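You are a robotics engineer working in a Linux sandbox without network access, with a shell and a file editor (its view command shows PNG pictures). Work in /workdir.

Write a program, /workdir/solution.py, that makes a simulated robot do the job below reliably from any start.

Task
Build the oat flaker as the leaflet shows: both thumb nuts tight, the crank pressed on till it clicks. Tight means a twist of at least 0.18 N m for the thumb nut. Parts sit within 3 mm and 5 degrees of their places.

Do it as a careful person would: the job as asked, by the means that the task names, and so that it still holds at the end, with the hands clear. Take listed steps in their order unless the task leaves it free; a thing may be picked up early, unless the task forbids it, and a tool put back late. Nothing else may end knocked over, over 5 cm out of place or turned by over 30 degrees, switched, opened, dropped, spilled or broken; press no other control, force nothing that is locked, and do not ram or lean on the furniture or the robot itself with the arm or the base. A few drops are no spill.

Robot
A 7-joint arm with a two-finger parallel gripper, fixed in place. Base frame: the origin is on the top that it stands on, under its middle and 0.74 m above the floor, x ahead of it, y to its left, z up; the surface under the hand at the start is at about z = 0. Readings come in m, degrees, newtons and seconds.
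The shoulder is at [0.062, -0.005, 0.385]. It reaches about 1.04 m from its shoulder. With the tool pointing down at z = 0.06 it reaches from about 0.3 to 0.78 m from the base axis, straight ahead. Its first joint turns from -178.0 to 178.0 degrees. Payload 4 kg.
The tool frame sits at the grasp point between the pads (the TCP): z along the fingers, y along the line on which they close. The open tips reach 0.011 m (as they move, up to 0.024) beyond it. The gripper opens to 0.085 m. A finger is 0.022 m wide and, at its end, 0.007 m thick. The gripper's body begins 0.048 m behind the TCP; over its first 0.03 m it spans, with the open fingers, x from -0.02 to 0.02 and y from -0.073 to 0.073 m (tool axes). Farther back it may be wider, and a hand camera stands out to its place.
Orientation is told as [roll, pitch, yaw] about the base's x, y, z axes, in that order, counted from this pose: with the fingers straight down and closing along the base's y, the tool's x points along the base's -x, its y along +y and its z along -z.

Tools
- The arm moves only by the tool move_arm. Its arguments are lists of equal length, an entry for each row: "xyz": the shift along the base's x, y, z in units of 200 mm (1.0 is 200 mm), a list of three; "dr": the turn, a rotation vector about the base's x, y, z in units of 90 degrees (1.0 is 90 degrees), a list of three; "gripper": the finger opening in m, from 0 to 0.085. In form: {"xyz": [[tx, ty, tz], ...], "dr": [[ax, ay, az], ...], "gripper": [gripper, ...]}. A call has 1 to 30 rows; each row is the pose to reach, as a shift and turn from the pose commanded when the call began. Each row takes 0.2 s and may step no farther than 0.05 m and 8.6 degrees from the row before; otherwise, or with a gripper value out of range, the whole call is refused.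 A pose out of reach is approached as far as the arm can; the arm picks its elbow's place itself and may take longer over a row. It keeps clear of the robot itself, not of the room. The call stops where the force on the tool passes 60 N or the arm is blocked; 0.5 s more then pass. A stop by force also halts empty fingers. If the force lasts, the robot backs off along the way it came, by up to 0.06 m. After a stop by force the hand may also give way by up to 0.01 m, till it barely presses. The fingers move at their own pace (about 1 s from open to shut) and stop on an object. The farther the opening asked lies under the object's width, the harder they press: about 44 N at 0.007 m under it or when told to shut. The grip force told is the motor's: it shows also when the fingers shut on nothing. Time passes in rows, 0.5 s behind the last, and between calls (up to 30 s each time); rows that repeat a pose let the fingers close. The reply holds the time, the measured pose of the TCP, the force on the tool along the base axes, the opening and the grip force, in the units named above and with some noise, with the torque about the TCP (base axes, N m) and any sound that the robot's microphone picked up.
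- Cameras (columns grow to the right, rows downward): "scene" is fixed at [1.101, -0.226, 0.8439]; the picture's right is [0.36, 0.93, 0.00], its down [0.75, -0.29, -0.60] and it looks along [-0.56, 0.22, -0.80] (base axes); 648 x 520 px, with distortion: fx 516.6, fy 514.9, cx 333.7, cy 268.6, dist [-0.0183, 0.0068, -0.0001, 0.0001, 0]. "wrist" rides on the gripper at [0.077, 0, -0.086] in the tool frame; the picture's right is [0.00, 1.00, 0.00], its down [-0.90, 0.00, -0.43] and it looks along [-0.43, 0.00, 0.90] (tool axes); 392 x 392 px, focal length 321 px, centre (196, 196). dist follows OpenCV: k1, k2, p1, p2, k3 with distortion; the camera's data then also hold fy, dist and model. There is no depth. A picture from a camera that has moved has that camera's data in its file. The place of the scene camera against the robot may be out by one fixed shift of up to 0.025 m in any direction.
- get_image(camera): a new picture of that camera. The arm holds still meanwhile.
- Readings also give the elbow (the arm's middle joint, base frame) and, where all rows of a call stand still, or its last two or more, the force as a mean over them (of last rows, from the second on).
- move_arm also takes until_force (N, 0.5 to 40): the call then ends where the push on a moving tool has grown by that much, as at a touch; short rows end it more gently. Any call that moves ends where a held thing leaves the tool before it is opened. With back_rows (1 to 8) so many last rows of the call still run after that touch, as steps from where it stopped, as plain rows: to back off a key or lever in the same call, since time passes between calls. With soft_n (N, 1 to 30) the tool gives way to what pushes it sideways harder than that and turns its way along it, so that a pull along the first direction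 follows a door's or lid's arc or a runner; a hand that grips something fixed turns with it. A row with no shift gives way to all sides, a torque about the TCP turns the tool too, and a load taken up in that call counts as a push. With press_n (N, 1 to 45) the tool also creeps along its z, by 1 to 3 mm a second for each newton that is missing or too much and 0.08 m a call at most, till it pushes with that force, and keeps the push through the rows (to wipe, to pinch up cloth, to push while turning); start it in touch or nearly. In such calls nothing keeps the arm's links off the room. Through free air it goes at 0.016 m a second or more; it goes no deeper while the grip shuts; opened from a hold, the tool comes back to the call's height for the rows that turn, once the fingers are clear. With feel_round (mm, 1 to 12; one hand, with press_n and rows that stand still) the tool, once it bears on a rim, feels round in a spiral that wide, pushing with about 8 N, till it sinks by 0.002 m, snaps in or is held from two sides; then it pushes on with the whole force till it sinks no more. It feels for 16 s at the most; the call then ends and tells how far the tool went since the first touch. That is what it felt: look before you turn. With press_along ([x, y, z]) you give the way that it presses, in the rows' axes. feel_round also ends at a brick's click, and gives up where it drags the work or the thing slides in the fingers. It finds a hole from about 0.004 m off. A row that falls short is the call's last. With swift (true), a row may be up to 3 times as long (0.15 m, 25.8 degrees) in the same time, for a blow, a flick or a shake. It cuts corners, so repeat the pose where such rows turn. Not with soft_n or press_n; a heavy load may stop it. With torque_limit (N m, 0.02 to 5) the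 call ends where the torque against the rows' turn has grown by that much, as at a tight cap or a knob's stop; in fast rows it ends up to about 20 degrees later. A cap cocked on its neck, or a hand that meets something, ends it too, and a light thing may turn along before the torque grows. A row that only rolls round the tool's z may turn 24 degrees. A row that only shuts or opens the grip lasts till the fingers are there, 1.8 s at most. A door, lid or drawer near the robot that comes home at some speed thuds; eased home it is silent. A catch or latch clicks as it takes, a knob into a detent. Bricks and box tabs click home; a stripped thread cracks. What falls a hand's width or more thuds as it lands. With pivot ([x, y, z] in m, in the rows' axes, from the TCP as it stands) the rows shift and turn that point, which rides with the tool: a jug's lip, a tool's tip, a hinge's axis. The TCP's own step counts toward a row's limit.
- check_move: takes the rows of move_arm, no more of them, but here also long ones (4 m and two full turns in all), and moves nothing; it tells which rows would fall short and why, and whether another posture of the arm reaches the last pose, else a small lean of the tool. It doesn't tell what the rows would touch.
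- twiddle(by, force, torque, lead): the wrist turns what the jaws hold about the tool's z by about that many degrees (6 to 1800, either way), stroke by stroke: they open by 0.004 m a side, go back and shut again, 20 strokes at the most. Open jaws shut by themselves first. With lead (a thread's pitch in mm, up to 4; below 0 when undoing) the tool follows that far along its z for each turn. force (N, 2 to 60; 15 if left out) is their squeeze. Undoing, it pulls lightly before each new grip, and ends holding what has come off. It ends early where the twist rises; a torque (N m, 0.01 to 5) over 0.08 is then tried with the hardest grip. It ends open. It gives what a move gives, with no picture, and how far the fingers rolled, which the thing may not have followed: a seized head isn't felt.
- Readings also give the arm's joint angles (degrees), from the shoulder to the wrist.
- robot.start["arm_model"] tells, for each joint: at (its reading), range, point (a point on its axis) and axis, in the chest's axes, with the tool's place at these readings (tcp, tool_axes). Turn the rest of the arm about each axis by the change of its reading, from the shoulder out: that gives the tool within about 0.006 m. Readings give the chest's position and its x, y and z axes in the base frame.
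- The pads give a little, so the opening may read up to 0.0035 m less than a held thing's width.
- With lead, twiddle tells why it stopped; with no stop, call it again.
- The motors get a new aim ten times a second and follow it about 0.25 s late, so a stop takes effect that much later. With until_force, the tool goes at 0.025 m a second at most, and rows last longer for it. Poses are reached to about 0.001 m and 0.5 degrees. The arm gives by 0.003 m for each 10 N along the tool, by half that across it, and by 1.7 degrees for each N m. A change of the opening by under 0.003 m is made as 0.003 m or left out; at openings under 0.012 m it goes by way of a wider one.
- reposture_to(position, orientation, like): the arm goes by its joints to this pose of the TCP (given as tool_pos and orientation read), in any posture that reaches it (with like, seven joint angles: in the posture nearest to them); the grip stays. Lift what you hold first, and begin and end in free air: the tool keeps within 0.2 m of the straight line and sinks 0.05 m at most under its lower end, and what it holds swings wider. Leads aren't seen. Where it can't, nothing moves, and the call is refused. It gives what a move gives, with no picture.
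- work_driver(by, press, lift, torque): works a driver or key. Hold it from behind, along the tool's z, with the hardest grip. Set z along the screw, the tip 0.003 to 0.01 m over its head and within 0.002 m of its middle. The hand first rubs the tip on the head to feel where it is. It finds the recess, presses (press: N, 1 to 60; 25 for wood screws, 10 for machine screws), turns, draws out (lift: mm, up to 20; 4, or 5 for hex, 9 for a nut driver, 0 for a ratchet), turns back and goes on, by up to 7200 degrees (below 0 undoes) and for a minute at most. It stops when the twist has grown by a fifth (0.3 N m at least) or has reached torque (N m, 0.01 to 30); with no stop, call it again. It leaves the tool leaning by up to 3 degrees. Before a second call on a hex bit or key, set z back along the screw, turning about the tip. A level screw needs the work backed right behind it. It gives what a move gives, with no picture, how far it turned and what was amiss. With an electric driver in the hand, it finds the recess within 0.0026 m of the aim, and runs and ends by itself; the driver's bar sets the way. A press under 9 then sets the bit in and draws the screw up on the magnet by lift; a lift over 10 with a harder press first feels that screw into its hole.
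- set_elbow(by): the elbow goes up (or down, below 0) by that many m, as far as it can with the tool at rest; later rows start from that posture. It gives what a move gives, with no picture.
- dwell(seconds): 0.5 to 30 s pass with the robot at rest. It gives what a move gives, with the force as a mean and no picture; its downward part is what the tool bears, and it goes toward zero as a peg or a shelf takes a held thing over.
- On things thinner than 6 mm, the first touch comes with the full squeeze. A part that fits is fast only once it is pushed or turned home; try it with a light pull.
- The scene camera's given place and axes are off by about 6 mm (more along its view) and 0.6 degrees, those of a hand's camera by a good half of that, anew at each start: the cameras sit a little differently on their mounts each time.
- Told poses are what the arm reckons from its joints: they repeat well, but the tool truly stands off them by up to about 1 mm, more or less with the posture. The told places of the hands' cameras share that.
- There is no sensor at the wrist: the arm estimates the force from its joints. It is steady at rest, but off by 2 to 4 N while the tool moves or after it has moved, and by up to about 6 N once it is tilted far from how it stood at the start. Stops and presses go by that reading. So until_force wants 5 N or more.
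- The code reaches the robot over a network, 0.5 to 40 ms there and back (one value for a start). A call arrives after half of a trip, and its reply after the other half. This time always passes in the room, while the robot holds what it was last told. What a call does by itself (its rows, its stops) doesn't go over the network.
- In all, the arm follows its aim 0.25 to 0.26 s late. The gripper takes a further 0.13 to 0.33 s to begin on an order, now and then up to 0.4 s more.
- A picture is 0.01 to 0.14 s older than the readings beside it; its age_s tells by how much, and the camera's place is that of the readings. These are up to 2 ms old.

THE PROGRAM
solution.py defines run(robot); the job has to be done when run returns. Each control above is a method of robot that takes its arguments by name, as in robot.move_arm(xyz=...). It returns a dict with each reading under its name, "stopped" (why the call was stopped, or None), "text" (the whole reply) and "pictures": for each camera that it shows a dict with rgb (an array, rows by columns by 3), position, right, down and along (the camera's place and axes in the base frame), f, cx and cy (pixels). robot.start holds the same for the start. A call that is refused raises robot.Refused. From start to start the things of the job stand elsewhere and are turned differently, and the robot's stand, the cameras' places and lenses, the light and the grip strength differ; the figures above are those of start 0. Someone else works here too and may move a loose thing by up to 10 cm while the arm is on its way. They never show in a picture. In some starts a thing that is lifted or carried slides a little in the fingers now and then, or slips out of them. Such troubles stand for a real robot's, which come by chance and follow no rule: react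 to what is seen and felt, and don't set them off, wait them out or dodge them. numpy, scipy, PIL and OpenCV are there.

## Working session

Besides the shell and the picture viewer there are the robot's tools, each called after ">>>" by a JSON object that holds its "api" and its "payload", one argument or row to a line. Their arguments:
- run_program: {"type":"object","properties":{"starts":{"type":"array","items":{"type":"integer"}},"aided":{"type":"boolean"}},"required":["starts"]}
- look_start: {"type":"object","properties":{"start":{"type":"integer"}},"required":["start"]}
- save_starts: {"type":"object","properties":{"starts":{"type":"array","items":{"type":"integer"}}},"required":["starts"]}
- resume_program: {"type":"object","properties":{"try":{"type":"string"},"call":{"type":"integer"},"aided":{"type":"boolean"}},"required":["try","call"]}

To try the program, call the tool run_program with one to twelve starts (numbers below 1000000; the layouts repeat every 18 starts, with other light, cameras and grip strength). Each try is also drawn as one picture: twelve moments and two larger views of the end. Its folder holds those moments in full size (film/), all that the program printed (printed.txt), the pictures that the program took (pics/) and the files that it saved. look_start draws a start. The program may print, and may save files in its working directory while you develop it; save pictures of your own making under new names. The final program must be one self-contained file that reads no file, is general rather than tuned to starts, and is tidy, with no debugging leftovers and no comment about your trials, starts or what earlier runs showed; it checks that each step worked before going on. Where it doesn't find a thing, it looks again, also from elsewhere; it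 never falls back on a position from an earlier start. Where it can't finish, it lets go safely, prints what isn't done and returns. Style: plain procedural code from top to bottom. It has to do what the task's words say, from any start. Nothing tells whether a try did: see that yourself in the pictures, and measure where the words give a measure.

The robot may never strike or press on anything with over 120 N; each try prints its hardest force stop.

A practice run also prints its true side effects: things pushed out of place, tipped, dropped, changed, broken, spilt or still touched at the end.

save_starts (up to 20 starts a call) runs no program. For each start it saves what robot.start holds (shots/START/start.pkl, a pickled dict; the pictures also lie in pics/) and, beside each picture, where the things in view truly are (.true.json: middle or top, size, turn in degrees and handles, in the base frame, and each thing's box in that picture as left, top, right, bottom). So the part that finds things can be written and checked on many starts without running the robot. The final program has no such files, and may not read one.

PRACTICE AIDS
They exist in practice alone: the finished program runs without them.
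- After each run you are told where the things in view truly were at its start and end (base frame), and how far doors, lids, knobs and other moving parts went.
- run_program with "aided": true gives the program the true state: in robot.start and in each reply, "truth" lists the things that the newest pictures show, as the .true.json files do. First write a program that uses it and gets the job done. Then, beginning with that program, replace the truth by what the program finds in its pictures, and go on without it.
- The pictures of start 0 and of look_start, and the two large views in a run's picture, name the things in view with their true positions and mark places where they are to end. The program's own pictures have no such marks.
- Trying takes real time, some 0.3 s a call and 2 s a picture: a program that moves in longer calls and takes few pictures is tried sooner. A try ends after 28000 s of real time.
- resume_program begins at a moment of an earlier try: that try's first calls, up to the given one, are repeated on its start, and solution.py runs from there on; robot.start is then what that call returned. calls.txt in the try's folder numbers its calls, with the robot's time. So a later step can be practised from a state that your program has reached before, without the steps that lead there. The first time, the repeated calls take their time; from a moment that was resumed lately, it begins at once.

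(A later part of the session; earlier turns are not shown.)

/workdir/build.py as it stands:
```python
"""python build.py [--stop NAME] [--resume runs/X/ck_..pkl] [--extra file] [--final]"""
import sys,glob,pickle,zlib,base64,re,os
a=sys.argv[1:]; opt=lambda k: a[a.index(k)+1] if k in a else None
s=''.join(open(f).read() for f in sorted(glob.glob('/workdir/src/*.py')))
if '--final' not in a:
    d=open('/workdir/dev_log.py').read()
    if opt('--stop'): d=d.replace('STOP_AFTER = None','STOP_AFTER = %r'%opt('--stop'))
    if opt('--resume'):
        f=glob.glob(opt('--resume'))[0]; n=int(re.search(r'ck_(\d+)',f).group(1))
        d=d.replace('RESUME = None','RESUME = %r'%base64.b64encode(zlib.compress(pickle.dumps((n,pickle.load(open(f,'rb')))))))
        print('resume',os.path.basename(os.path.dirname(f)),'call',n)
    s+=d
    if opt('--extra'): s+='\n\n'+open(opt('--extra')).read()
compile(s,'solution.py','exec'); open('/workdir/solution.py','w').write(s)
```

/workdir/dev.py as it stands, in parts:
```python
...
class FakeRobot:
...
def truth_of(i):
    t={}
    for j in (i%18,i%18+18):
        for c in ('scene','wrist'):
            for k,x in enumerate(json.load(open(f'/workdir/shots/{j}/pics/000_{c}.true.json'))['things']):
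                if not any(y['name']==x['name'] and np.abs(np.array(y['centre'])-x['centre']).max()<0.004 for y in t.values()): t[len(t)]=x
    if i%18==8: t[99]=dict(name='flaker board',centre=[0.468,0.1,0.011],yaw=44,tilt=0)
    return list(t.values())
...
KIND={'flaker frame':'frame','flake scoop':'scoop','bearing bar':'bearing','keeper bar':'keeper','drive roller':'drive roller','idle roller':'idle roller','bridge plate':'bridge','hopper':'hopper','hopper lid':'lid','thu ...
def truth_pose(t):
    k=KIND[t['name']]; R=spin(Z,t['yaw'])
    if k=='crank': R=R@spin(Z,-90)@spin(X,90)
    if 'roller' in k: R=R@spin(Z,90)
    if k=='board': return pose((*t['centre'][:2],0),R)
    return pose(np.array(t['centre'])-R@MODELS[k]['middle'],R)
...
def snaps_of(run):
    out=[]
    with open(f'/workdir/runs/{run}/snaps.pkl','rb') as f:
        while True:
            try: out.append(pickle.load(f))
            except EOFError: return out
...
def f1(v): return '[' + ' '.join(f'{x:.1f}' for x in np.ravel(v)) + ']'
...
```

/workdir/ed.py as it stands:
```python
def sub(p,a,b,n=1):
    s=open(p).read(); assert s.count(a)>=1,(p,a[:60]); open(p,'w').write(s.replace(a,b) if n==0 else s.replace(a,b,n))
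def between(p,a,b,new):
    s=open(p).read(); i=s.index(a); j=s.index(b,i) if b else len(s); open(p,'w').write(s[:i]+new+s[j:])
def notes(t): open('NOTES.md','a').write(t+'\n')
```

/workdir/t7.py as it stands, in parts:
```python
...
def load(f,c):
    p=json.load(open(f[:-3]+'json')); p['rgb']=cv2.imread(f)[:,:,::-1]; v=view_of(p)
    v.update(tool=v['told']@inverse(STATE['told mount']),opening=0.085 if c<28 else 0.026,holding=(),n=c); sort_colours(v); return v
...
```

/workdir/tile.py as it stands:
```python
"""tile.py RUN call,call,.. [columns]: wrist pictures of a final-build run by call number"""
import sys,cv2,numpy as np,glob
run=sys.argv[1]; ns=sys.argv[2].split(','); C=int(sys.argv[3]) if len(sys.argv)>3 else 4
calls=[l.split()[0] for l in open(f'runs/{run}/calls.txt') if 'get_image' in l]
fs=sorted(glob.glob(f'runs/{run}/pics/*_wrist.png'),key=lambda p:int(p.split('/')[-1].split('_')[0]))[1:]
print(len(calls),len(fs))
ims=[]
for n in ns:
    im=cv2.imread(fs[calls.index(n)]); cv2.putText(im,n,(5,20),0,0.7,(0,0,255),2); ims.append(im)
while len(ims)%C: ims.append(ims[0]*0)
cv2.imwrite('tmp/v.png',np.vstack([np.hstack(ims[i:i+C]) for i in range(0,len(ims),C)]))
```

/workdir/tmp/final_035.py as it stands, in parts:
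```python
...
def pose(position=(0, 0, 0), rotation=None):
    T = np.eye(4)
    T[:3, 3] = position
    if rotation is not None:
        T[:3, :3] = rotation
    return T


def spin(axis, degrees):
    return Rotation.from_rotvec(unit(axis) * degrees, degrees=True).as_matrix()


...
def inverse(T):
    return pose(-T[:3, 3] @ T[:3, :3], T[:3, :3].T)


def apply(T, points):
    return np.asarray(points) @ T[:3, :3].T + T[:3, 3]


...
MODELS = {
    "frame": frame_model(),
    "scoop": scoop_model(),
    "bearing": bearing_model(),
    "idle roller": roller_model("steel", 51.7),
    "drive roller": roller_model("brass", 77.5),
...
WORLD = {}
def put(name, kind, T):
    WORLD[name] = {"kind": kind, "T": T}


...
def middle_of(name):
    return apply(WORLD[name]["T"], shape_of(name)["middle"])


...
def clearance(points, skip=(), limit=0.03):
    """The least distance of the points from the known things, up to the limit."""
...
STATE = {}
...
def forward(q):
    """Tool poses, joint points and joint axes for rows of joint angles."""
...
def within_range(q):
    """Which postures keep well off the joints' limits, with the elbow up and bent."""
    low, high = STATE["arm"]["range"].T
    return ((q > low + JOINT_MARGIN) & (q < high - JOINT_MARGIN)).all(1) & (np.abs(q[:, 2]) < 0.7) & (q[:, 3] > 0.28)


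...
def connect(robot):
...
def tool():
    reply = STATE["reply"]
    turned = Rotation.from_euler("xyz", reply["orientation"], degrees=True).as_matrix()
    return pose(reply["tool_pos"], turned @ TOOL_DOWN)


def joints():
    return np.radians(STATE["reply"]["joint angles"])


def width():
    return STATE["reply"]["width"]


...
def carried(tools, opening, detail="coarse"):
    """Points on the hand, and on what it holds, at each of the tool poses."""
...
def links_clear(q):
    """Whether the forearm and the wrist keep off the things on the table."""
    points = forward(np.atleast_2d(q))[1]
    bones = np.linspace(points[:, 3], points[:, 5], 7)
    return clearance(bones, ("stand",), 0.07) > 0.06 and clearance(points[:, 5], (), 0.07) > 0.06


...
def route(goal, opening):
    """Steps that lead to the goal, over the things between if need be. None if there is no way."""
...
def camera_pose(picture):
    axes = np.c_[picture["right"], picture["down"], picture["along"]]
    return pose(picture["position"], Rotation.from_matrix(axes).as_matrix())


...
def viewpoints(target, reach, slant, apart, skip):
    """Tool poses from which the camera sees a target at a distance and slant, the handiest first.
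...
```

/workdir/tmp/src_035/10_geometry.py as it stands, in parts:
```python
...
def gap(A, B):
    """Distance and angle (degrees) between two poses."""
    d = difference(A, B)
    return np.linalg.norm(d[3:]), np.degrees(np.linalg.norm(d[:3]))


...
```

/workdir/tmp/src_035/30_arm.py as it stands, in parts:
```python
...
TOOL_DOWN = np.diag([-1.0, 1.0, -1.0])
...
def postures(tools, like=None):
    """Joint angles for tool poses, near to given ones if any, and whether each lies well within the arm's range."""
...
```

```bash
cd /workdir && tail -90 runs/035_start131/calls.txt | cut -c1-200 | head -20; wc -l runs/035_start131/calls.txt; cat dev.py; cat dev_log.py | head -120
```

```text
447 1037.4 s reposture_to
448 1037.4 s get_image
449 1041.3 s reposture_to
450 1041.3 s get_image
451 1043.9 s reposture_to
452 1043.9 s get_image
453 1049.0 s reposture_to
454 1049.0 s get_image
455 1052.1 s move_arm
456 1052.1 s get_image
457 1055.8 s reposture_to
458 1055.8 s get_image
459 1057.8 s move_arm
460 1057.8 s get_image
461 1061.4 s reposture_to
462 1061.4 s get_image
463 1064.7 s move_arm
464 1064.7 s get_image
465 1066.5 s move_arm
466 1066.5 s get_image
536 runs/035_start131/calls.txt
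import os,glob,pickle,json,time
os.environ['OMP_NUM_THREADS']='1'; os.environ['OPENBLAS_NUM_THREADS']='1'
for _f in sorted(glob.glob('/workdir/src/*.py')): exec(compile(open(_f).read(),_f,'exec'))
class FakeRobot:
    def __init__(s,start): s.start=start
def truth_of(i):
    t={}
    for j in (i%18,i%18+18):
        for c in ('scene','wrist'):
            for k,x in enumerate(json.load(open(f'/workdir/shots/{j}/pics/000_{c}.true.json'))['things']):
                if not any(y['name']==x['name'] and np.abs(np.array(y['centre'])-x['centre']).max()<0.004 for y in t.values()): t[len(t)]=x
    if i%18==8: t[99]=dict(name='flaker board',centre=[0.468,0.1,0.011],yaw=44,tilt=0)
    return list(t.values())
def data_of(i):
    f={0:'009_start18',12:'009_start30'}.get(i, f'010_start{i}' if i<9 else f'011_start{i}')
    d=pickle.load(open(f'/workdir/runs/{f}/data.pkl','rb'))
    for v in d['survey']+d['frame']+[v for _,vs in d['close'] for v in vs]:
        if v: v['rgb']=v['rgb'].astype(np.float32); v['tone']=16*np.sqrt(v['rgb']+10); v['holding']=()
    connect(FakeRobot(d['start'])); STATE['mount']=STATE['told mount']=d['mount']
    put('board','board',d['board'])
    for v in d['survey']+d['frame']+[v for _,vs in d['close'] for v in vs]: sort_colours(v)
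    return d
def tile(ims,n,path):
    ims=[np.clip(i,0,255).astype(np.uint8) for i in ims]
    while len(ims)%n: ims.append(ims[0]*0)
    cv2.imwrite(path,np.vstack([np.hstack(ims[i:i+n]) for i in range(0,len(ims),n)])[:,:,::-1])

KIND={'flaker frame':'frame','flake scoop':'scoop','bearing bar':'bearing','keeper bar':'keeper','drive roller':'drive roller','idle roller':'idle roller','bridge plate':'bridge','hopper':'hopper','hopper lid':'lid','thumb nut':'nut','crank handle':'crank','flaker board':'board','flaker leaflet':'leaflet'}
def truth_pose(t):
    k=KIND[t['name']]; R=spin(Z,t['yaw'])
    if k=='crank': R=R@spin(Z,-90)@spin(X,90)
    if 'roller' in k: R=R@spin(Z,90)
    if k=='board': return pose((*t['centre'][:2],0),R)
    return pose(np.array(t['centre'])-R@MODELS[k]['middle'],R)
def draw(view,things=None,K=1,skipself=True):
    im=cv2.resize(np.clip(view['rgb'],0,255).astype(np.uint8),None,fx=K,fy=K,interpolation=cv2.INTER_CUBIC)
    for name,th in (things or WORLD).items():
        if th['kind'] in ('table','stand','rest','cradle'): continue
        sh=MODELS[th['kind']]; idx,c=outline(sh,th['T'],view,(name,id(sh)))
        for u in (pixels(view,apply(th['T'],sh['point'][idx]))+0.5)*K-0.5: cv2.circle(im,tuple(int(round(x)) for x in u),0 if K<2 else 1,(255,0,255),-1)
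    return im

def classes(v):
    C=np.array([(255,120,0),(255,255,0),(0,200,0),(255,0,0),(200,200,200),(0,80,80),(200,0,200),(20,40,110)],float)
    return np.einsum('chw,ck->hwk',v['colours'].reshape(8,392,392),C).clip(0,255)

def snaps_of(run):
    out=[]
    with open(f'/workdir/runs/{run}/snaps.pkl','rb') as f:
        while True:
            try: out.append(pickle.load(f))
            except EOFError: return out
def restore(s, mount=None):
    """view and world as at that snap"""
    if 'arm' not in STATE: connect(FakeRobot(pickle.load(open('/workdir/shots/15/start.pkl','rb'))))
    WORLD.clear(); WORLD.update({n:dict(t) for n,t in s['world'].items()}); MODELS['frame']=BARE_FRAME; STATE['seated']={}
    for n,p in s['seated'].items(): join(n,p['home'],p['T'])
    STATE.update(held=s['held'] and dict(s['held']),mount=s['mount'] if mount is None else mount); STATE['told mount']=s['told mount']
    v=view_of(s['pic']); v.update(tool=s['tool'],opening=s['opening'],holding=())
    if s['held']: v['holding']=((MODELS[s['held']['kind']],s['tool']@s['held']['grip']),)
    sort_colours(v); return v
def f1(v): return '[' + ' '.join(f'{x:.1f}' for x in np.ravel(v)) + ']'
def at(T, w=0.03, q=None):
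    q = postures(T)[0][0] if q is None else q
    STATE['reply']=dict(STATE['reply'],tool_pos=T[:3,3],orientation=Rotation.from_matrix(T[:3,:3]@TOOL_DOWN).as_euler('xyz',degrees=True),**{'joint angles':np.degrees(q)},width=w); STATE['aim']=T; return q
def from_ck(pattern):
    keep,world,reply=pickle.load(open(glob.glob(pattern)[0],'rb'))
    STATE.clear(); STATE.update(keep,reply=reply); STATE.setdefault('failed',[]); WORLD.clear(); WORLD.update(world); MODELS['frame']=BARE_FRAME
    for name,part in list(STATE['seated'].items()): join(name,part['home'],part['T'])


import pickle, time, base64, zlib
_LOG = open('log.txt', 'w', buffering=1); _N = [0]; _D = [0]
STOP_AFTER = None
RESUME = None
def log(*a): print(f"{STATE.get('reply', {}).get('time_s', 0):.0f}s #{_N[0]}", *a, file=_LOG)
def f1(v): return '[' + ' '.join(f'{x:.1f}' for x in np.ravel(v)) + ']'
def d6(A, B, axes=np.eye(3)):
    d = difference(A, B); return f"turn{f1(np.degrees(d[:3] @ axes))} shift{f1(1e3 * d[3:] @ axes)}"
_USUAL = ('text', 'time_s', 'tool_pos', 'orientation', 'contact_force', 'mean force', 'wrist_torque', 'width', 'gripper_force', 'joint angles', 'elbow', 'chest position', 'chest axes', 'pictures', 'truth', 'taken')
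class Spy:
    def __init__(s, r): s.r = r; s.start = r.start; s.Refused = r.Refused
    def __getattr__(s, n):
        def call(**k):
            _N[0] += 1; before = tool() if 'reply' in STATE else None
            try: out = getattr(s.r, n)(**k)
            except s.r.Refused as e: _N[0] -= 1; log('REFUSED', n, str(e)[:40], f1(np.degrees(joints())), f1(k.get('like', [])), f1(1e3 * tool()[:3, 3]), f1(1e3 * np.array(k.get('position', [])))); raise
            other = {a: b for a, b in out.items() if not a.startswith(('stopped', 'joints allow')) and a not in _USUAL}
            if n not in ('move_arm', 'get_image', 'reposture_to'): log('  ', n, k, str(out.get('stopped'))[:70], other, 'w', out.get('width'), 'tq', out.get('wrist_torque'))
            elif out.get('stopped') or other or 'short' in out['text'] or 'press_n' in k:
                log('  ', n, 'stopped:', str(out.get('stopped'))[:62], 'F', out.get('contact_force'), 'w', out.get('width'), other)
            if 'press_n' in k or n == 'twiddle': log('     moved (tool axes)', d6(pose(out['tool_pos'], Rotation.from_euler('xyz', out['orientation'], degrees=True).as_matrix() @ TOOL_DOWN), before, before[:3, :3]))
            if n == 'get_image': STATE['last picture'] = out['pictures'][k['camera']]
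            if 'truth' in out: STATE['truth'] = out['truth']
            return out
        return call
def _save(view, tag, extra=()):
    K = 2
    im = cv2.resize(np.clip(view['rgb'], 0, 255).astype(np.uint8), None, fx=K, fy=K, interpolation=cv2.INTER_CUBIC)
    items = [(n, MODELS[t['kind']], t['T'], (255, 0, 255)) for n, t in WORLD.items() if n in KINDS] + [('h', s, T, (0, 255, 0)) for s, T in view['holding']]
    for name, sh, T, col in items:
        idx, c = outline(sh, T, view, (name, id(sh)) if name == 'h' else (name,))
        for u in (pixels(view, apply(T, sh['point'][idx])) + 0.5) * K - 0.5: cv2.circle(im, tuple(int(round(x)) for x in u), 1, col, -1)
    _D[0] += 1; cv2.imwrite(f'd{_N[0]:04d}_{_D[0] % 10}_{tag}.jpg', im[:, :, ::-1], [1, 85])
def _wrap(name, after):
    inner = globals()[name]
    def outer(*a, **k):
        ctx = {'grip': STATE.get('held') and STATE['held']['grip'], 'frame': WORLD.get('frame', {}).get('T'), 't': time.process_time(), 'W': {n: t['T'] for n, t in WORLD.items()}}
        out = inner(*a, **k); after(out, ctx, *a, **k); return out
    globals()[name] = outer
_TRUE = {'frame': 'flaker frame', 'scoop': 'flake scoop', 'bearing': 'bearing bar', 'keeper': 'keeper bar', 'bridge': 'bridge plate', 'lid': 'hopper lid', 'nut': 'thumb nut', 'crank': 'crank handle'}
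def _err(kind, T, axes=np.eye(3)):
    ts = [np.array(t['centre']) for t in STATE.get('truth', ()) if t['name'] == _TRUE.get(kind, kind)]
    m = apply(T, (BARE_FRAME if kind == 'frame' else MODELS[kind])['middle'])
    if not ts: return ''
    t = min((t for t in STATE['truth'] if t['name'] == _TRUE.get(kind, kind)), key=lambda t: np.linalg.norm(t['centre'] - m))
    return 'ERR' + f1(1e3 * (m - t['centre']) @ axes) + f" tilt {angle(T[:3, 0 if kind == 'crank' or 'roller' in kind else 2], Z):.0f}/{t['tilt']}" 
_wrap('see_grip', lambda q, c, v: (log(f"   grip q={q:.2f}", d6(STATE['held']['grip'], c['grip']), _err(STATE['held']['kind'], v['tool'] @ STATE['held']['grip'], v['tool'][:3, :3])), _save(v, 'grip')))
_wrap('see_frame', lambda ok, c, vs: (log('   frame', ok, d6(WORLD['frame']['T'], c['frame'], c['frame'][:3, :3]), _err('frame', WORLD['frame']['T'], vs[-1]['tool'][:3, :3])), len(vs) > 1 or _save(vs[-1], 'frame')))
_wrap('views_round', lambda vs, c, *a, **k: STATE.update({'last views': vs}))
_wrap('recognise', lambda r, c, n, *a, **k: STATE.get('stocked') and log(f"   recognise {n} q={r['quality']:.2f}", (f1(1e3 * apply(r['T'], MODELS[KINDS[n]]['middle'])), f"up {f1(r['T'][2, :3] * 10)}") if r['T'] is not None else ''))
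_wrap('which_way_round', lambda r, c, n, T, vs: log(f"   way round margin {r[1]:.2f} views {len(vs)} turned {gap(r[0], T)[1]:.0f} up {f1(r[0][2, :3] * 10)}"))
_wrap('locate', lambda ok, c, n: log('  locate', n, ok, d6(WORLD[n]['T'], c['W'][n]) if n in WORLD and n in c['W'] else '', _err(KINDS[n], WORLD[n]['T']) if n in WORLD else ''))
_wrap('plan_for', lambda p, c, n: log('  plan', n, p and f"cost {p['cost']:.1f} x{p['transfers']} w{p['hold']['width'] * 1e3:.0f} G{f1(1e3 * inverse(p['hold']['grip'])[:3, 3])} dir{f1(10 * p['hold']['grip'][2, :3])} tilts {angle(p['take']['tool'][:3, 2], -Z):.0f},{angle(p['leave']['tool'][:3, 2], -Z):.0f} open {p['take']['opening'] * 1e3:.0f}", f"{time.process_time() - c['t']:.0f}s"))
_wrap('take', lambda ok, c, n, p: log('  take', n, ok, 'w', width(), 'F', STATE['reply']['gripper_force']))
_wrap('travel', lambda ok, c, *a, **k: ok or log('   travel failed'))
_wrap('feel', lambda left, c, *a, **k: log(f"   feel left {left * 1e3:.1f} F", f1(force())))
for _n in ('set_down', 'put_aside', 'bring_to_seat', 'let_go'): _wrap(_n, lambda ok, c, *a, _n=_n, **k: log('  ' + _n, ok))
def _seat(ok, c, n, home):
    T = STATE['seated'][n]['T'] if ok else inverse(WORLD['frame']['T']) @ WORLD[n]['T'] if n in WORLD and 'frame' in WORLD else home
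    log('  check_seat', n, ok, d6(T, home), STATE.pop('seat fit', ''), _err(KINDS[n], WORLD['frame']['T'] @ T) if 'frame' in WORLD else '')
    for v in STATE['last views']: _save(v, 'seat')
_wrap('check_seat', _seat)
_wrap('join', lambda r, c, n, home, T: n in c['W'] and STATE.update({'seat fit': 'seen ' + d6(inverse(WORLD['frame']['T']) @ c['W'][n], home)}))
def _stock(ok, c):
    STATE['stocked'] = True
    log('stock', ok, 'mount', d6(STATE['mount'], STATE['told mount']), 'missing', [n for n in KINDS if n not in WORLD])
_wrap('take_stock', _stock)
_snap = snap
def snap():
    v = _snap()
    with open('snaps.pkl', 'ab') as f:
        pickle.dump({'n': _N[0], 'pic': STATE['last picture'], 'tool': v['tool'], 'opening': v['opening'], 'held': STATE['held'] and dict(STATE['held']), 'mount': STATE['mount'],
                     'told mount': STATE['told mount'], 'world': {n: dict(t) for n, t in WORLD.items()}, 'seated': dict(STATE['seated'])}, f)
    return v
class TooMany(Exception): pass
_TRIES = [0]; MAX_TRIES = 30
_locate = locate
def locate(name):
    _TRIES[0] += name != 'frame'
    if _TRIES[0] > MAX_TRIES: raise TooMany
    return _locate(name)
_install, _run, _take_stock, _connect = install, run, take_stock, connect
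def _checkpoint(tag):
    keep = {k: v for k, v in STATE.items() if k not in ('robot', 'reply', 'truth', 'last picture', 'last views')}
    pickle.dump((keep, dict(WORLD), {k: v for k, v in STATE['reply'].items() if k != 'pictures'}), open(f"ck_{_N[0]:04d}_{tag.replace(' ', '')}.pkl", 'wb'))
def install(name):
    if name in STATE['seated']: return True
    _checkpoint(name); log('INSTALL', name)
    _TRIES[0] = 0
    try: _install(name)
    except (TooMany, Stuck) as e: log('FAILED', name, repr(e)); raise Stuck('dev: ' + repr(e))
    log('INSTALLED', name)
    if name == STOP_AFTER or name == 'crank': _checkpoint('end')
    if name == STOP_AFTER: raise Stuck('dev stop')
def _restore(robot):
    n, (keep, world, reply) = pickle.loads(zlib.decompress(base64.b64decode(RESUME)))
    _N[0] = n; STATE.clear(); STATE.update(keep, robot=robot, reply=reply); WORLD.clear(); WORLD.update(world)
    STATE.setdefault('failed', []); STATE.setdefault('clicked', False); STATE.setdefault('frame lifts', 0); STATE.setdefault('stops', 0); STATE.setdefault('frame at start', WORLD['frame']['T']); STATE.setdefault('frame at survey', WORLD['frame']['T'])
    for name, part in list(STATE['seated'].items()): join(name, part['home'], part['T'] if abs(part['T'][2, 3] - part['home'][2, 3]) < 1e-6 else part['home'])
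def run(robot):
    global take_stock, connect
    if RESUME: connect, take_stock = _restore, lambda: True
    _run(Spy(robot))
for _n in ('screw_down', 'screw_again', 'press_on', 'push_home', 'drag', 'measure_frame', 'locate_frame'): _wrap(_n, lambda ok, c, *a, _n=_n, **k: log('  ' + _n, ok))
_wrap('find_board', lambda r, c, vs: STATE.get('stocked') and log('  board', d6(WORLD['board']['T'], c['W']['board'])))
```

```bash
cd /workdir && ls runs/035_start143/film; cat runs/035_start143/pics/237_wrist.json; ls runs/035_start143/pics | wc -l; tail -3 runs/035_start143/calls.txt
```

```text
00_0s.png
01_19s.png
02_49s.png
03_97s.png
04_119s.png
05_156s.png
06_175s.png
07_206s.png
08_244s.png
09_292s.png
10_346s.png
11_418s.png
{"position": [0.5842, -0.2156, 0.1619], "right": [-0.3147, -0.4591, -0.8308], "down": [-0.9399, 0.2729, 0.2051], "along": [0.1326, 0.8455, -0.5174], "f": 321.2, "cx": 196.0, "cy": 196.0, "age_s": 0.094}118
211 384.1 s move_arm
212 416.6 s move_arm
213 418.3 s move_arm
```

View /workdir/runs/035_start143/film.png

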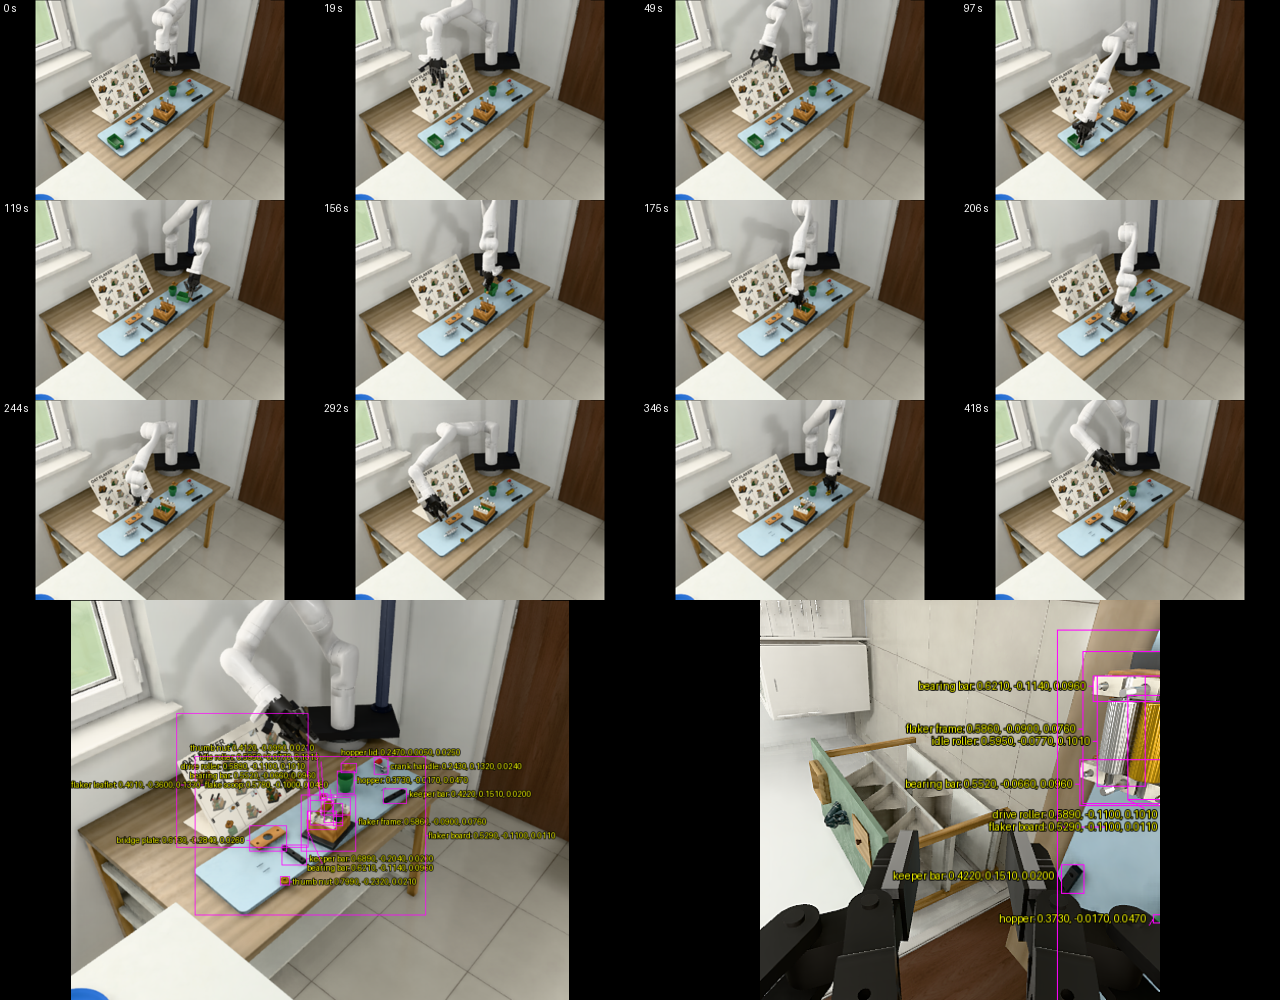

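```bash
cd /workdir && cat > solution.py <<'E'
import pickle
def run(robot):
    s = robot.start
    print({k: s[k] for k in ("tool_pos", "orientation", "joint angles", "elbow", "width")})
    pickle.dump({k: v for k, v in s.items() if k != "pictures"}, open("reply.pkl", "wb"))
E
python - <<'E'
import sys; sys.path.insert(0,'/workdir')
from ed import *
notes("solution.py is a PROBE now (resume 035_start143 call 211); restore with build.py --final")
E
```

```text
(no output)
```

>>> {"api": "resume_program", "payload": {
  "try": "035_start143",
  "call": 211
}}

```text
start 143: the program ran to its end; ended at 384 s after 0 calls; force stops 0; side effects: none; picture: runs/036_start143/film.png
truly, at the start (base frame, m): flaker frame middle [0.586, -0.09, 0.076], turned -36.0 degrees; flake scoop middle [0.812, -0.38, 0.032], turned 132.0 degrees; bearing bar middle [0.654, -0.166, 0.025], turned 132.0 degrees; keeper bar middle [0.689, -0.204, 0.02], turned 132.0 degrees; bearing bar middle [0.502, -0.24, 0.025], turned 48.0 degrees; keeper bar middle [0.422, 0.151, 0.02], turned -145.0 degrees; drive roller middle [0.353, 0.119, 0.029], turned 42.0 degrees; idle roller middle [0.731, -0.298, 0.029], turned 42.0 degrees; bridge plate middle [0.613, -0.284, 0.026], turned 132.0 degrees; hopper middle [0.373, -0.017, 0.047], turned 4.0 degrees; hopper lid middle [0.248, 0.005, 0.025], turned -52.0 degrees; thumb nut middle [0.799, -0.232, 0.021], turned 80.0 degrees; thumb nut middle [0.412, -0.099, 0.021], turned 106.0 degrees; crank handle middle [0.243, 0.132, 0.024], turned -138.0 degrees; flaker board middle [0.529, -0.11, 0.011], turned 132.0 degrees; flaker leaflet middle [0.401, -0.36, 0.133], turned 138.0 degrees
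truly, at the end (base frame, m): flaker frame middle [0.586, -0.09, 0.076], turned -36.0 degrees; flake scoop middle [0.578, -0.1, 0.048], turned -36.0 degrees; bearing bar middle [0.552, -0.066, 0.096], turned 144.0 degrees; keeper bar middle [0.689, -0.204, 0.02], turned 132.0 degrees; bearing bar middle [0.621, -0.114, 0.096], turned 145.0 degrees; keeper bar middle [0.422, 0.151, 0.02], turned -145.0 degrees; drive roller middle [0.589, -0.11, 0.101], turned 55.0 degrees; idle roller middle [0.595, -0.077, 0.101], turned 55.0 degrees; bridge plate middle [0.613, -0.284, 0.026], turned 132.0 degrees; hopper middle [0.373, -0.017, 0.047], turned 4.0 degrees; hopper lid middle [0.247, 0.005, 0.025], turned -52.0 degrees; thumb nut middle [0.799, -0.232, 0.021], turned 80.0 degrees; thumb nut middle [0.412, -0.099, 0.021], turned 106.0 degrees; crank handle middle [0.243, 0.132, 0.024], turned -138.0 degrees; flaker board middle [0.529, -0.11, 0.011], turned 132.0 degrees; flaker leaflet middle [0.401, -0.36, 0.133], turned 138.0 degrees
{'tool_pos': [0.5447, -0.1471, 0.1393], 'orientation': [-55.1, 0.0, 143.7], 'joint angles': [-47.8, 58.6, -1.9, 97.8, -64.6, 60.9, 63.0], 'elbow': [0.2971, -0.27, 0.604], 'width': 0.036}
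```

```bash
cd /workdir && cp tmp/final_035.py solution.py && cat > t57.py <<'E'
from dev import *
r=pickle.load(open('runs/036_start143/reply.pkl','rb'))
print([k for k in r])
st=pickle.load(open('/workdir/shots/17/start.pkl','rb'))
connect(FakeRobot(st))
STATE['told mount']=STATE['mount']=inverse(tool())@camera_pose(st['pictures']['wrist'])
for t in truth_of(17):
    k=KIND[t['name']]
    if k in('board','frame'): put(k,k,truth_pose(t))
    if k=='leaflet': L=t
put('room','room',WORLD['board']['T'])
print(L, f1(WORLD['board']['T'][:3,3]*1e3))
for a in (0,180):
    R=spin(Z,L['yaw']+a); T=pose(np.array(L['centre'])-R@MODELS['leaflet']['middle'],R)
    print(a, f1(1e3*apply(inverse(WORLD['board']['T']),T[:3,3])))
    if abs(apply(inverse(WORLD['board']['T']),T[:3,3])[1])<0.25: put('leaflet','leaflet',T)
STATE['reply']=r
q=joints(); pts=forward(q[None])[1]
bones=np.linspace(pts[:,3],pts[:,5],7)
print('bones',clearance(bones,('stand',),0.2),clearance(pts[:,5],(),0.2),links_clear(q),within_range(q[None]))
for n in WORLD: print(n, clearance(bones,[m for m in WORLD if m!=n],0.3), clearance(carried(tool(),width()),[m for m in WORLD if m!=n],0.3))
for T in viewpoints(middle_of('frame'),0.26,25,[],('frame',)):
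    print(route(T,width()) is not None)
print(route(STATE['parked'],width()) is not None)
E
python t57.py
```

```text
['stopped', 'text', 'time_s', 'tool_pos', 'orientation', 'contact_force', 'wrist_torque', 'width', 'gripper_force', 'joint angles', 'elbow', "joints allow a turn about the tool's z of", 'chest position', 'chest axes', 'arm_model']Traceback (most recent call last):
  File "/workdir/t57.py", line 12, in <module>
    print(L, f1(WORLD['board']['T'][:3,3]*1e3))
          ^
NameError: name 'L' is not defined
```

```bash
cd /workdir && python - <<'E'
s=open('t57.py').read()
s=s.replace("put('room'","L=dict(centre=[0.401,-0.36,0.133],yaw=138)\nput('frame','frame',truth_pose(dict(name='flaker frame',centre=[0.586,-0.09,0.076],yaw=-36)))\nput('board','board',pose((0.529,-0.11,0),spin(Z,132)))\nput('room'").replace("pickle.load(open('/workdir/shots/17/start.pkl','rb'))\nconnect(FakeRobot(st))","pickle.load(open('/workdir/shots/17/start.pkl','rb'))\nconnect(FakeRobot(r))").replace("inverse(tool())@camera_pose(st['pictures']['wrist'])","inverse(pose(st['tool_pos'],Rotation.from_euler('xyz',st['orientation'],degrees=True).as_matrix()@TOOL_DOWN))@camera_pose(st['pictures']['wrist'])")
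open('t57.py','w').write(s)
E
python t57.py
```

```text
['stopped', 'text', 'time_s', 'tool_pos', 'orientation', 'contact_force', 'wrist_torque', 'width', 'gripper_force', 'joint angles', 'elbow', "joints allow a turn about the tool's z of", 'chest position', 'chest axes', 'arm_model']
{'centre': [0.401, -0.36, 0.133], 'yaw': 138} [529.0 -110.0 0.0]
0 [-90.1 166.4 0.5]
180 [-110.2 358.4 0.5]
bones 0.05807203520411431 0.05807203520411431 False [ True]
table 0.3 0.1035668350405738
stand 0.2628049394325296 0.2586056632810284
frame 0.2744879204903499 0.020026347207719224
board 0.3 0.08956683504057379
room 0.3 0.3
leaflet 0.05807203520411431 0.036585792075864015
False
False
False
False
```

```bash
cd /workdir && python - <<'E'
import sys; sys.path.insert(0,'/workdir')
from ed import *
notes("143 cause: wrist 58mm from leaflet < fixed 60mm links margin -> no route from there. Fix: relative margin in leg + get_clear fallback. solution.py restored = final_035")
E
cat ed.py; grep -n twiddle runs/035_start131/calls.txt | tail -3; awk '$1>=375 && $1<=440' runs/035_start131/calls.txt | tr '\n' ';'
```

```text
def sub(p,a,b,n=1):
    s=open(p).read(); assert s.count(a)>=1,(p,a[:60]); open(p,'w').write(s.replace(a,b) if n==0 else s.replace(a,b,n))
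def between(p,a,b,new):
    s=open(p).read(); i=s.index(a); j=s.index(b,i) if b else len(s); open(p,'w').write(s[:i]+new+s[j:])
def notes(t): open('NOTES.md','a').write(t+'\n')
388:388 853.3 s twiddle
392:392 899.0 s twiddle
396:396 912.8 s twiddle
375 701.7 s move_arm;376 709.4 s twiddle;377 709.4 s get_image;378 710.5 s move_arm;379 711.2 s move_arm;380 743.9 s twiddle;381 743.9 s get_image;382 745.0 s move_arm;383 745.7 s move_arm;384 793.9 s twiddle;385 793.9 s get_image;386 794.9 s move_arm;387 795.6 s move_arm;388 853.3 s twiddle;389 853.3 s get_image;390 854.3 s move_arm;391 855.0 s move_arm;392 899.0 s twiddle;393 899.0 s get_image;394 900.0 s move_arm;395 900.7 s move_arm;396 912.8 s twiddle;397 912.8 s get_image;398 913.9 s move_arm;399 915.4 s move_arm;400 918.0 s reposture_to;401 918.0 s get_image;402 921.6 s reposture_to;403 921.6 s get_image;404 927.1 s reposture_to;405 928.2 s move_arm;406 928.2 s get_image;407 932.0 s reposture_to;408 932.0 s get_image;409 941.3 s reposture_to;410 942.2 s move_arm;411 942.2 s get_image;412 944.3 s move_arm;413 950.4 s reposture_to;414 951.5 s move_arm;415 951.5 s get_image;416 964.9 s move_arm;417 968.1 s reposture_to;418 968.1 s get_image;419 973.6 s reposture_to;420 978.8 s reposture_to;421 979.7 s move_arm;422 979.8 s get_image;423 1000.7 s move_arm;424 1002.8 s move_arm;425 1002.8 s get_image;426 1003.6 s move_arm;427 1004.3 s move_arm;428 1007.5 s move_arm;429 1008.8 s move_arm;430 1010.4 s move_arm;431 1010.4 s get_image;432 1013.4 s move_arm;433 1017.0 s reposture_to;434 1019.3 s reposture_to;435 1021.5 s move_arm;436 1021.5 s get_image;437 1023.9 s move_arm;438 1023.9 s get_image;439 1026.4 s move_arm;440 1026.4 s get_image;
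```

```bash
cd /workdir && python tile.py 035_start131 406,408,411,415,418,422,425,431,436,438,440,442 && python - <<'E'
import glob,json
run='035_start131'
calls=[l.split()[0] for l in open(f'/workdir/runs/{run}/calls.txt') if 'get_image' in l]
fs=sorted(glob.glob(f'/workdir/runs/{run}/pics/*_wrist.json'),key=lambda p:int(p.split('/')[-1].split('_')[0]))[1:]
for n in ('422','425','431','436','438'):
    d=json.load(open(fs[calls.index(n)])); print(n,d['position'],d['along'],d['right'])
E
```

```text
164 164
422 [0.3798, 0.4869, 0.1294] [-0.7153, 0.2788, -0.6408] [-0.5672, -0.7673, 0.2992]
425 [0.3378, 0.5593, 0.1659] [-0.4432, -0.211, -0.8713] [-0.058, -0.9631, 0.2628]
431 [0.3357, 0.5453, 0.1572] [-0.4435, -0.1977, -0.8742] [-0.0764, -0.9634, 0.2567]
436 [0.513, -0.0648, 0.4377] [-0.4029, -0.141, -0.9044] [0.3443, -0.9389, -0.0071]
438 [0.4744, 0.2345, 0.4458] [-0.2399, -0.2609, -0.935] [0.9669, -0.1505, -0.2062]
```

View /workdir/tmp/v.png

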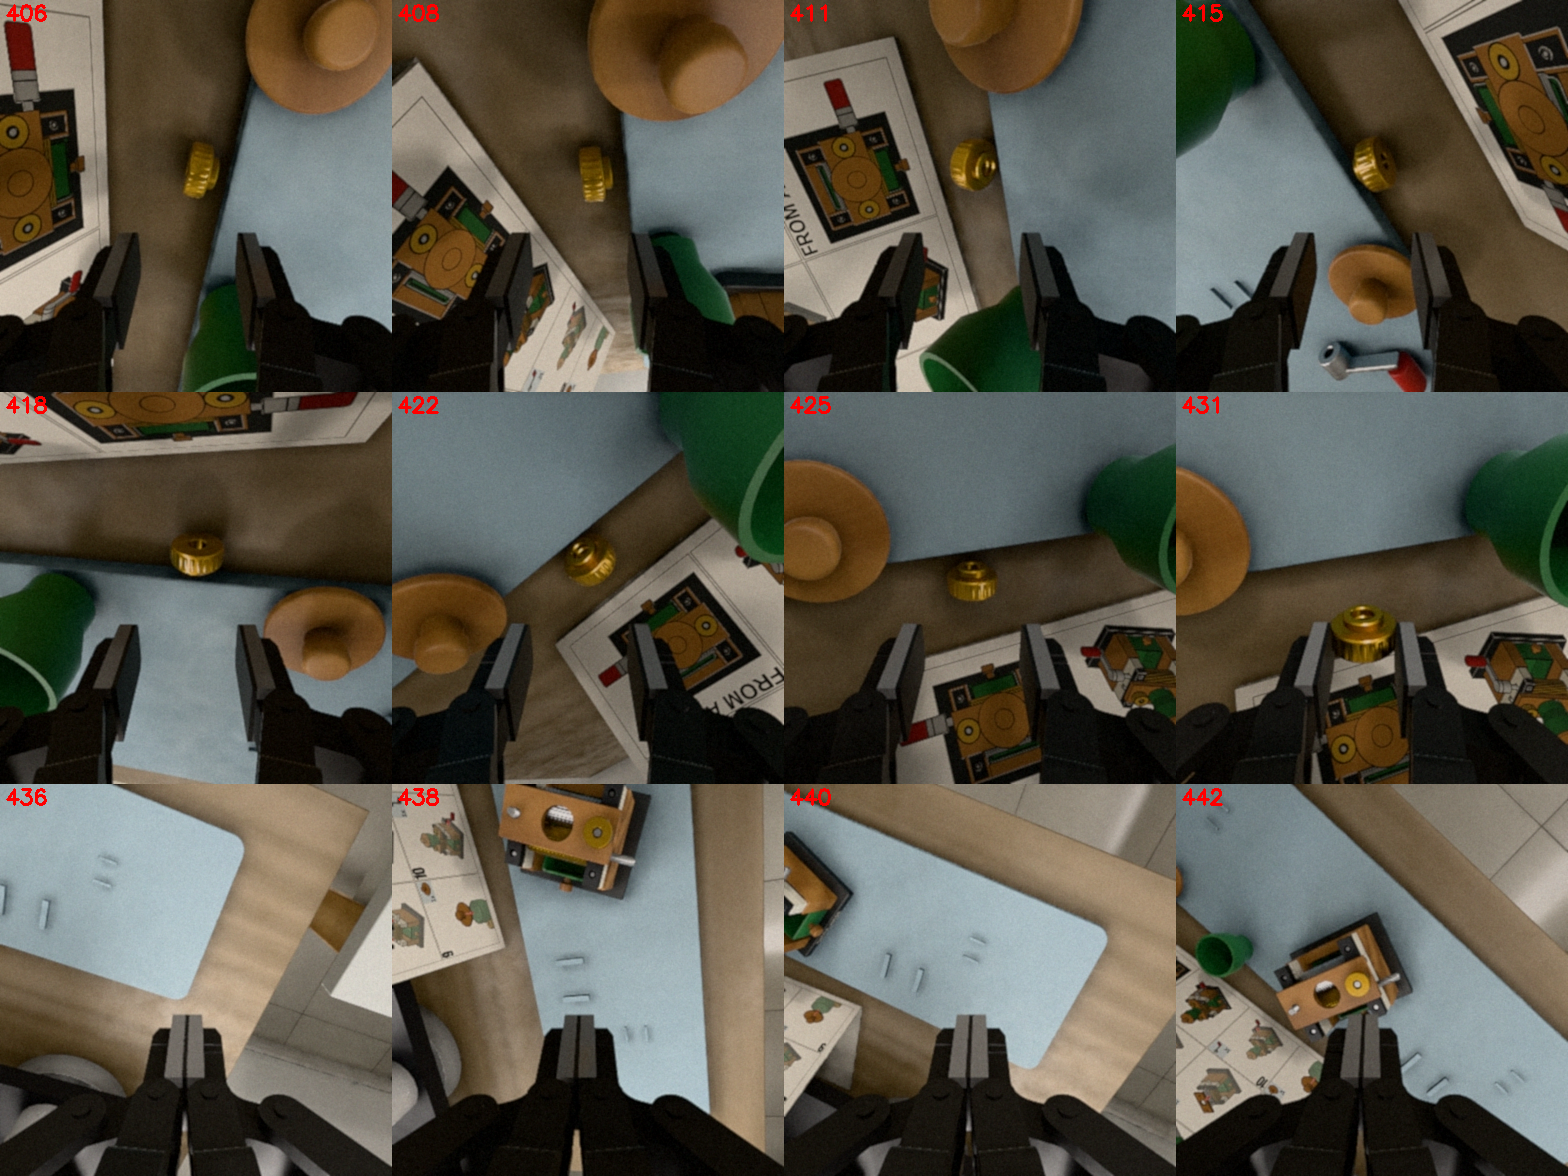

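```bash
cd /workdir && for r in runs/027_* runs/029_* runs/031_* runs/034_*; do grep -H -B2 -A1 "left the tool" $r/log.txt | grep "left the tool" | cut -c1-170; done | wc -l; grep -h -B4 -A3 "left the tool" runs/029_start7*/log.txt | cut -c1-190 | head -60
```

```text
35
561s #302   plan bridge cost 4.2 x1 w48 G[0.0 0.0 25.5] dir[0.0 0.0 -10.0] tilts 0,0 open 62 1s
572s #308    feel left 0.6 F [0.2 2.8 -0.2]
575s #311    grip q=0.93 turn[0.0 0.1 0.1] shift[2.0 -0.1 -0.0] ERR[-0.9 -0.1 -0.2] tilt 0/0
575s #311   take bridge True w 0.0479 F 40.7
584s #314    move_arm stopped: stopped in row 6: the held thing left the tool; the commanded  F [1.2, 1.5, -0.7] w 0.0283 {}
585s #314    travel failed
585s #314   bring_to_seat False
586s #315    feel left 0.3 F [1.3 2.6 -0.5]
--
1609s #620    feel left 1.0 F [-1.0 0.0 0.6]
1610s #621    feel left 1.6 F [-0.6 -0.7 0.8]
1613s #624    grip q=0.77 turn[0.0 0.0 0.0] shift[0.2 0.0 0.0] ERR[1.5 -0.7 0.0] tilt 90/90
1613s #624   take crank True w 0.0201 F 39.6
1613s #625    move_arm stopped: stopped in row 4: the held thing left the tool; the commanded  F [-1.3, -0.7, 0.3] w 0.0 {}
1619s #625    travel failed
1619s #625   set_down False
1619s #625   put_aside None
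```

```bash
cd /workdir && cat > t58.py <<'E'
from dev import *
connect(FakeRobot(pickle.load(open('/workdir/shots/15/start.pkl','rb'))))
rows=[]
for run in ('034_start100','034_start103','034_start94'):
    calls={int(l.split()[0]):(float(l.split()[1]),l.split()[3]) for l in open(f'runs/{run}/calls.txt') if l[0].isdigit()}
    sn=[(s['n'],s['tool']) for s in snaps_of(run)]
    for (n0,T0),(n1,T1) in zip(sn,sn[1:]):
        if n1==n0+2 and calls[n0+1][1]=='reposture_to':
            q=postures(np.array([T0,T1]))[0]
            rows.append((np.degrees(np.abs(q[1]-q[0]).max()),np.degrees(np.abs(q[1]-q[0])[:4].max()),gap(T0,T1)[0],calls[n0+1][0]-calls[n0][0]))
for r in sorted(rows)[::3]: print('%.0f %.0f %.2f %.1f'%r)
E
python t58.py; grep -h -A12 "left the tool" runs/027_*/log.txt runs/029_*/log.txt runs/031_*/log.txt runs/034_*/log.txt | grep "left the tool" | awk '{print $3}' | sort | uniq -c
```

```text
25 25 0.19 2.5
28 15 0.19 2.3
37 37 0.23 2.7
39 39 0.08 3.1
41 32 0.08 2.8
41 41 0.22 2.6
42 33 0.08 3.0
42 37 0.13 2.8
43 27 0.04 3.5
43 43 0.08 2.9
44 38 0.26 3.5
44 44 0.26 4.1
45 45 0.49 3.8
46 34 0.20 3.6
47 21 0.06 3.2
47 44 0.52 5.9
48 48 0.24 3.1
50 21 0.05 3.3
50 26 0.20 4.1
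51 44 0.15 3.4
51 40 0.01 3.4
52 47 0.05 3.5
53 45 0.15 3.6
53 53 0.29 3.9
53 22 0.12 3.5
55 19 0.04 3.5
56 53 0.30 4.4
57 57 0.10 3.5
58 24 0.04 3.6
60 49 0.04 4.0
60 60 0.33 4.7
62 17 0.09 4.7
63 10 0.31 4.9
67 48 0.08 4.2
70 70 0.23 3.9
71 71 0.24 4.1
82 82 0.10 4.4
     23 move_arm
     12 reposture_to
```

```bash
cd /workdir && grep -h " plan " runs/029_*/log.txt runs/031_*/log.txt runs/034_*/log.txt | grep -v " x1 " | sed -E 's/^[0-9]+s #[0-9]+ +plan //; s/ G\[.*\] tilts/ tilts/' | sort | awk '{printf "%s; ", $0}' | cut -c1-5000; cat t36.py
```

```text
bearing 1 cost 10.8 x2 w16 tilts 0,0 open 30 11s; bearing 1 cost 10.8 x2 w16 tilts 0,0 open 30 12s; bearing 1 cost 11.8 x2 w16 tilts 15,15 open 30 9s; bearing 2 cost 11.3 x2 w16 tilts 0,0 open 30 7s; bearing 2 cost 17.0 x2 w21 tilts 30,60 open 35 5s; bearing 2 cost 17.7 x2 w21 tilts 30,60 open 35 11s; bearing 2 cost 18.0 x2 w21 tilts 30,60 open 29 6s; crank None 2s; crank None 3s; crank None 7s; crank cost 14.7 x2 w20 tilts 7,7 open 34 12s; crank cost 14.7 x2 w20 tilts 7,7 open 34 14s; crank cost 14.8 x2 w20 tilts 7,7 open 34 11s; crank cost 14.8 x2 w20 tilts 7,7 open 34 14s; crank cost 14.8 x2 w20 tilts 7,7 open 34 18s; crank cost 15.4 x2 w20 tilts 15,15 open 34 12s; crank cost 15.6 x2 w20 tilts 15,15 open 34 17s; crank cost 15.7 x2 w20 tilts 15,15 open 34 10s; crank cost 15.8 x2 w20 tilts 15,15 open 34 17s; crank cost 15.9 x2 w20 tilts 15,15 open 34 13s; crank cost 16.0 x2 w20 tilts 15,15 open 34 17s; crank cost 17.7 x2 w20 tilts 0,0 open 34 12s; crank cost 17.9 x2 w20 tilts 15,15 open 34 9s; crank cost 18.1 x2 w20 tilts 7,7 open 34 21s; crank cost 19.3 x2 w20 tilts 7,7 open 34 18s; keeper 1 None 4s; keeper 1 cost 22.0 x2 w12 tilts 30,60 open 26 57s; keeper 2 None 2s; keeper 2 None 2s; keeper 2 None 2s; keeper 2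 None 3s; keeper 2 None 4s; keeper 2 cost 21.5 x2 w12 tilts 30,60 open 26 24s; nut 1 cost 10.8 x2 w25 tilts 30,60 open 39 0s; nut 1 cost 10.8 x2 w25 tilts 30,60 open 39 0s; nut 1 cost 10.8 x2 w25 tilts 30,60 open 39 1s; nut 1 cost 10.8 x2 w25 tilts 30,60 open 39 1s; nut 1 cost 10.8 x2 w25 tilts 30,60 open 39 1s; nut 1 cost 10.8 x2 w25 tilts 30,60 open 39 1s; nut 1 cost 11.8 x2 w25 tilts 30,60 open 39 1s; nut 1 cost 11.8 x2 w25 tilts 30,60 open 39 1s; nut 1 cost 14.4 x3 w25 tilts 0,0 open 39 1s; nut 1 cost 14.6 x3 w25 tilts 0,0 open 39 1s; nut 1 cost 20.2 x3 w25 tilts 60,30 open 39 1s; nut 2 cost 10.3 x2 w25 tilts 22,60 open 39 1s; nut 2 cost 10.3 x2 w25 tilts 23,60 open 39 1s; nut 2 cost 10.4 x2 w25 tilts 23,60 open 39 1s; nut 2 cost 10.8 x2 w25 tilts 30,60 open 39 0s; nut 2 cost 10.8 x2 w25 tilts 30,60 open 39 1s; nut 2 cost 11.0 x2 w25 tilts 30,60 open 39 1s; nut 2 cost 11.0 x2 w25 tilts 60,30 open 39 1s; nut 2 cost 11.5 x2 w25 tilts 30,60 open 39 1s; nut 2 cost 11.9 x2 w25 tilts 30,60 open 39 1s; nut 2 cost 14.8 x3 w25 tilts 0,0 open 39 1s; nut 2 cost 15.3 x3 w25 tilts 15,0 open 39 1s; nut 2 cost 18.8 x3 w25 tilts 59,30 open 39 1s; nut 2 cost 21.7 x3 w25 tilts 60,30 open 39 1s; nut 2 cost 25.3 x4 w25 tilts 0,0 open 39 1s; nut 2 cost 28.8 x4 w25 tilts 45,45 open 39 1s; nut 2 cost 7.4 x2 w25 tilts 15,15 open 39 0s; nut 2 cost 7.4 x2 w25 tilts 15,15 open 39 0s; nut 2 cost 7.4 x2 w25 tilts 15,15 open 39 1s; nut 2 cost 7.9 x2 w25 tilts 20,15 open 39 1s; scoop cost 10.0 x2 w2 tilts 15,15 open 16 2s; scoop cost 10.0 x2 w2 tilts 15,15 open 16 2s; scoop cost 10.0 x2 w2 tilts 15,15 open 16 3s; scoop cost 10.0 x2 w2 tilts 15,15 open 16 3s; scoop cost 10.4 x2 w2 tilts 15,15 open 16 3s; scoop cost 10.4 x2 w2 tilts 30,30 open 16 2s; scoop cost 11.0 x2 w2 tilts 30,30 open 16 3s; scoop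 cost 11.2 x2 w2 tilts 15,15 open 16 3s; scoop cost 11.2 x2 w2 tilts 30,30 open 16 3s; scoop cost 9.6 x2 w2 tilts 15,15 open 16 3s; scoop cost 9.8 x2 w2 tilts 15,15 open 16 2s; 
"""why no plan?"""
exec(open('dev.py').read())
import sys,re,collections
def world_at(run,n,name):
    from_ck(sorted(glob.glob(f'runs/{run}/ck_*'))[0])
    S=[s for s in snaps_of(run) if s['n']<=n]
    views=[restore(s) for s in S[-2:]]; STATE['held']=None
    found=recognise(name,middle_of(name),views,anywhere=False); T=found['T']
    if KINDS[name] in ('nut','bearing'): T=which_way_round(name,T,views)[0]
    put(name,KINDS[name],T); return views
def why(name,kind,stop,variant,grip):
    T, across, seat = stop["tools"][variant, grip], grips_of(kind)["width"][grip], stop["seat"]
    pts=apply(T, hand_shape(across + 6 * MM)["fine"])
    if clearance(pts, (name,), 2 * MM) < MM:
        return 'hits '+','.join(n for n in WORLD if n!=name and clearance(pts,[m for m in WORLD if m!=n],2*MM)<MM)
    ins, outs = way_in(T, seat), way_in(T, None)
    ways = ins, outs, [T, shifted(T, 0.07 * Z)], [outs[0], shifted(outs[0], 0.07 * Z)]
    paths = [np.concatenate([line(a, b, 0.02) for a, b in zip(way, way[1:])]) for way in ways]
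    q, ok = postures(ins[0])
    if not ok[0]: return 'approach unreachable'
    for k,p in enumerate(paths):
        qq,ok=postures(p,q[0])
        if not ok.all(): return f'path {k} unreachable'
        if not links_clear(qq): return f'path {k} links'
    return 'good' if np.isfinite(try_out(name,kind,stop,variant,grip)[0]) else 'room'
if __name__=='__main__':
  for run,n,name in eval(sys.argv[1]):
    views=world_at(run,n,name); kind=KINDS[name]; T=WORLD[name]['T']
    print(run,name,f1(1e3*middle_of(name)),'board',f1(1e3*apply(inverse(WORLD['board']['T']),middle_of(name))),'up',f1(10*T[2,:3]),'x',f1(10*T[:3,0]),'y',f1(10*T[:3,1]))
    st=stop_at(kind,T); ok=np.argwhere(np.isfinite(st['costs'])); print(' reachable',len(ok),collections.Counter(why(name,kind,st,v,g) for v,g in ok))
    p=plan_for(name); print(' plan',p and (p['cost'],p['transfers']))
    tile([draw(v,K=2) for v in views],2,f'tmp/v_{run}.png')
```

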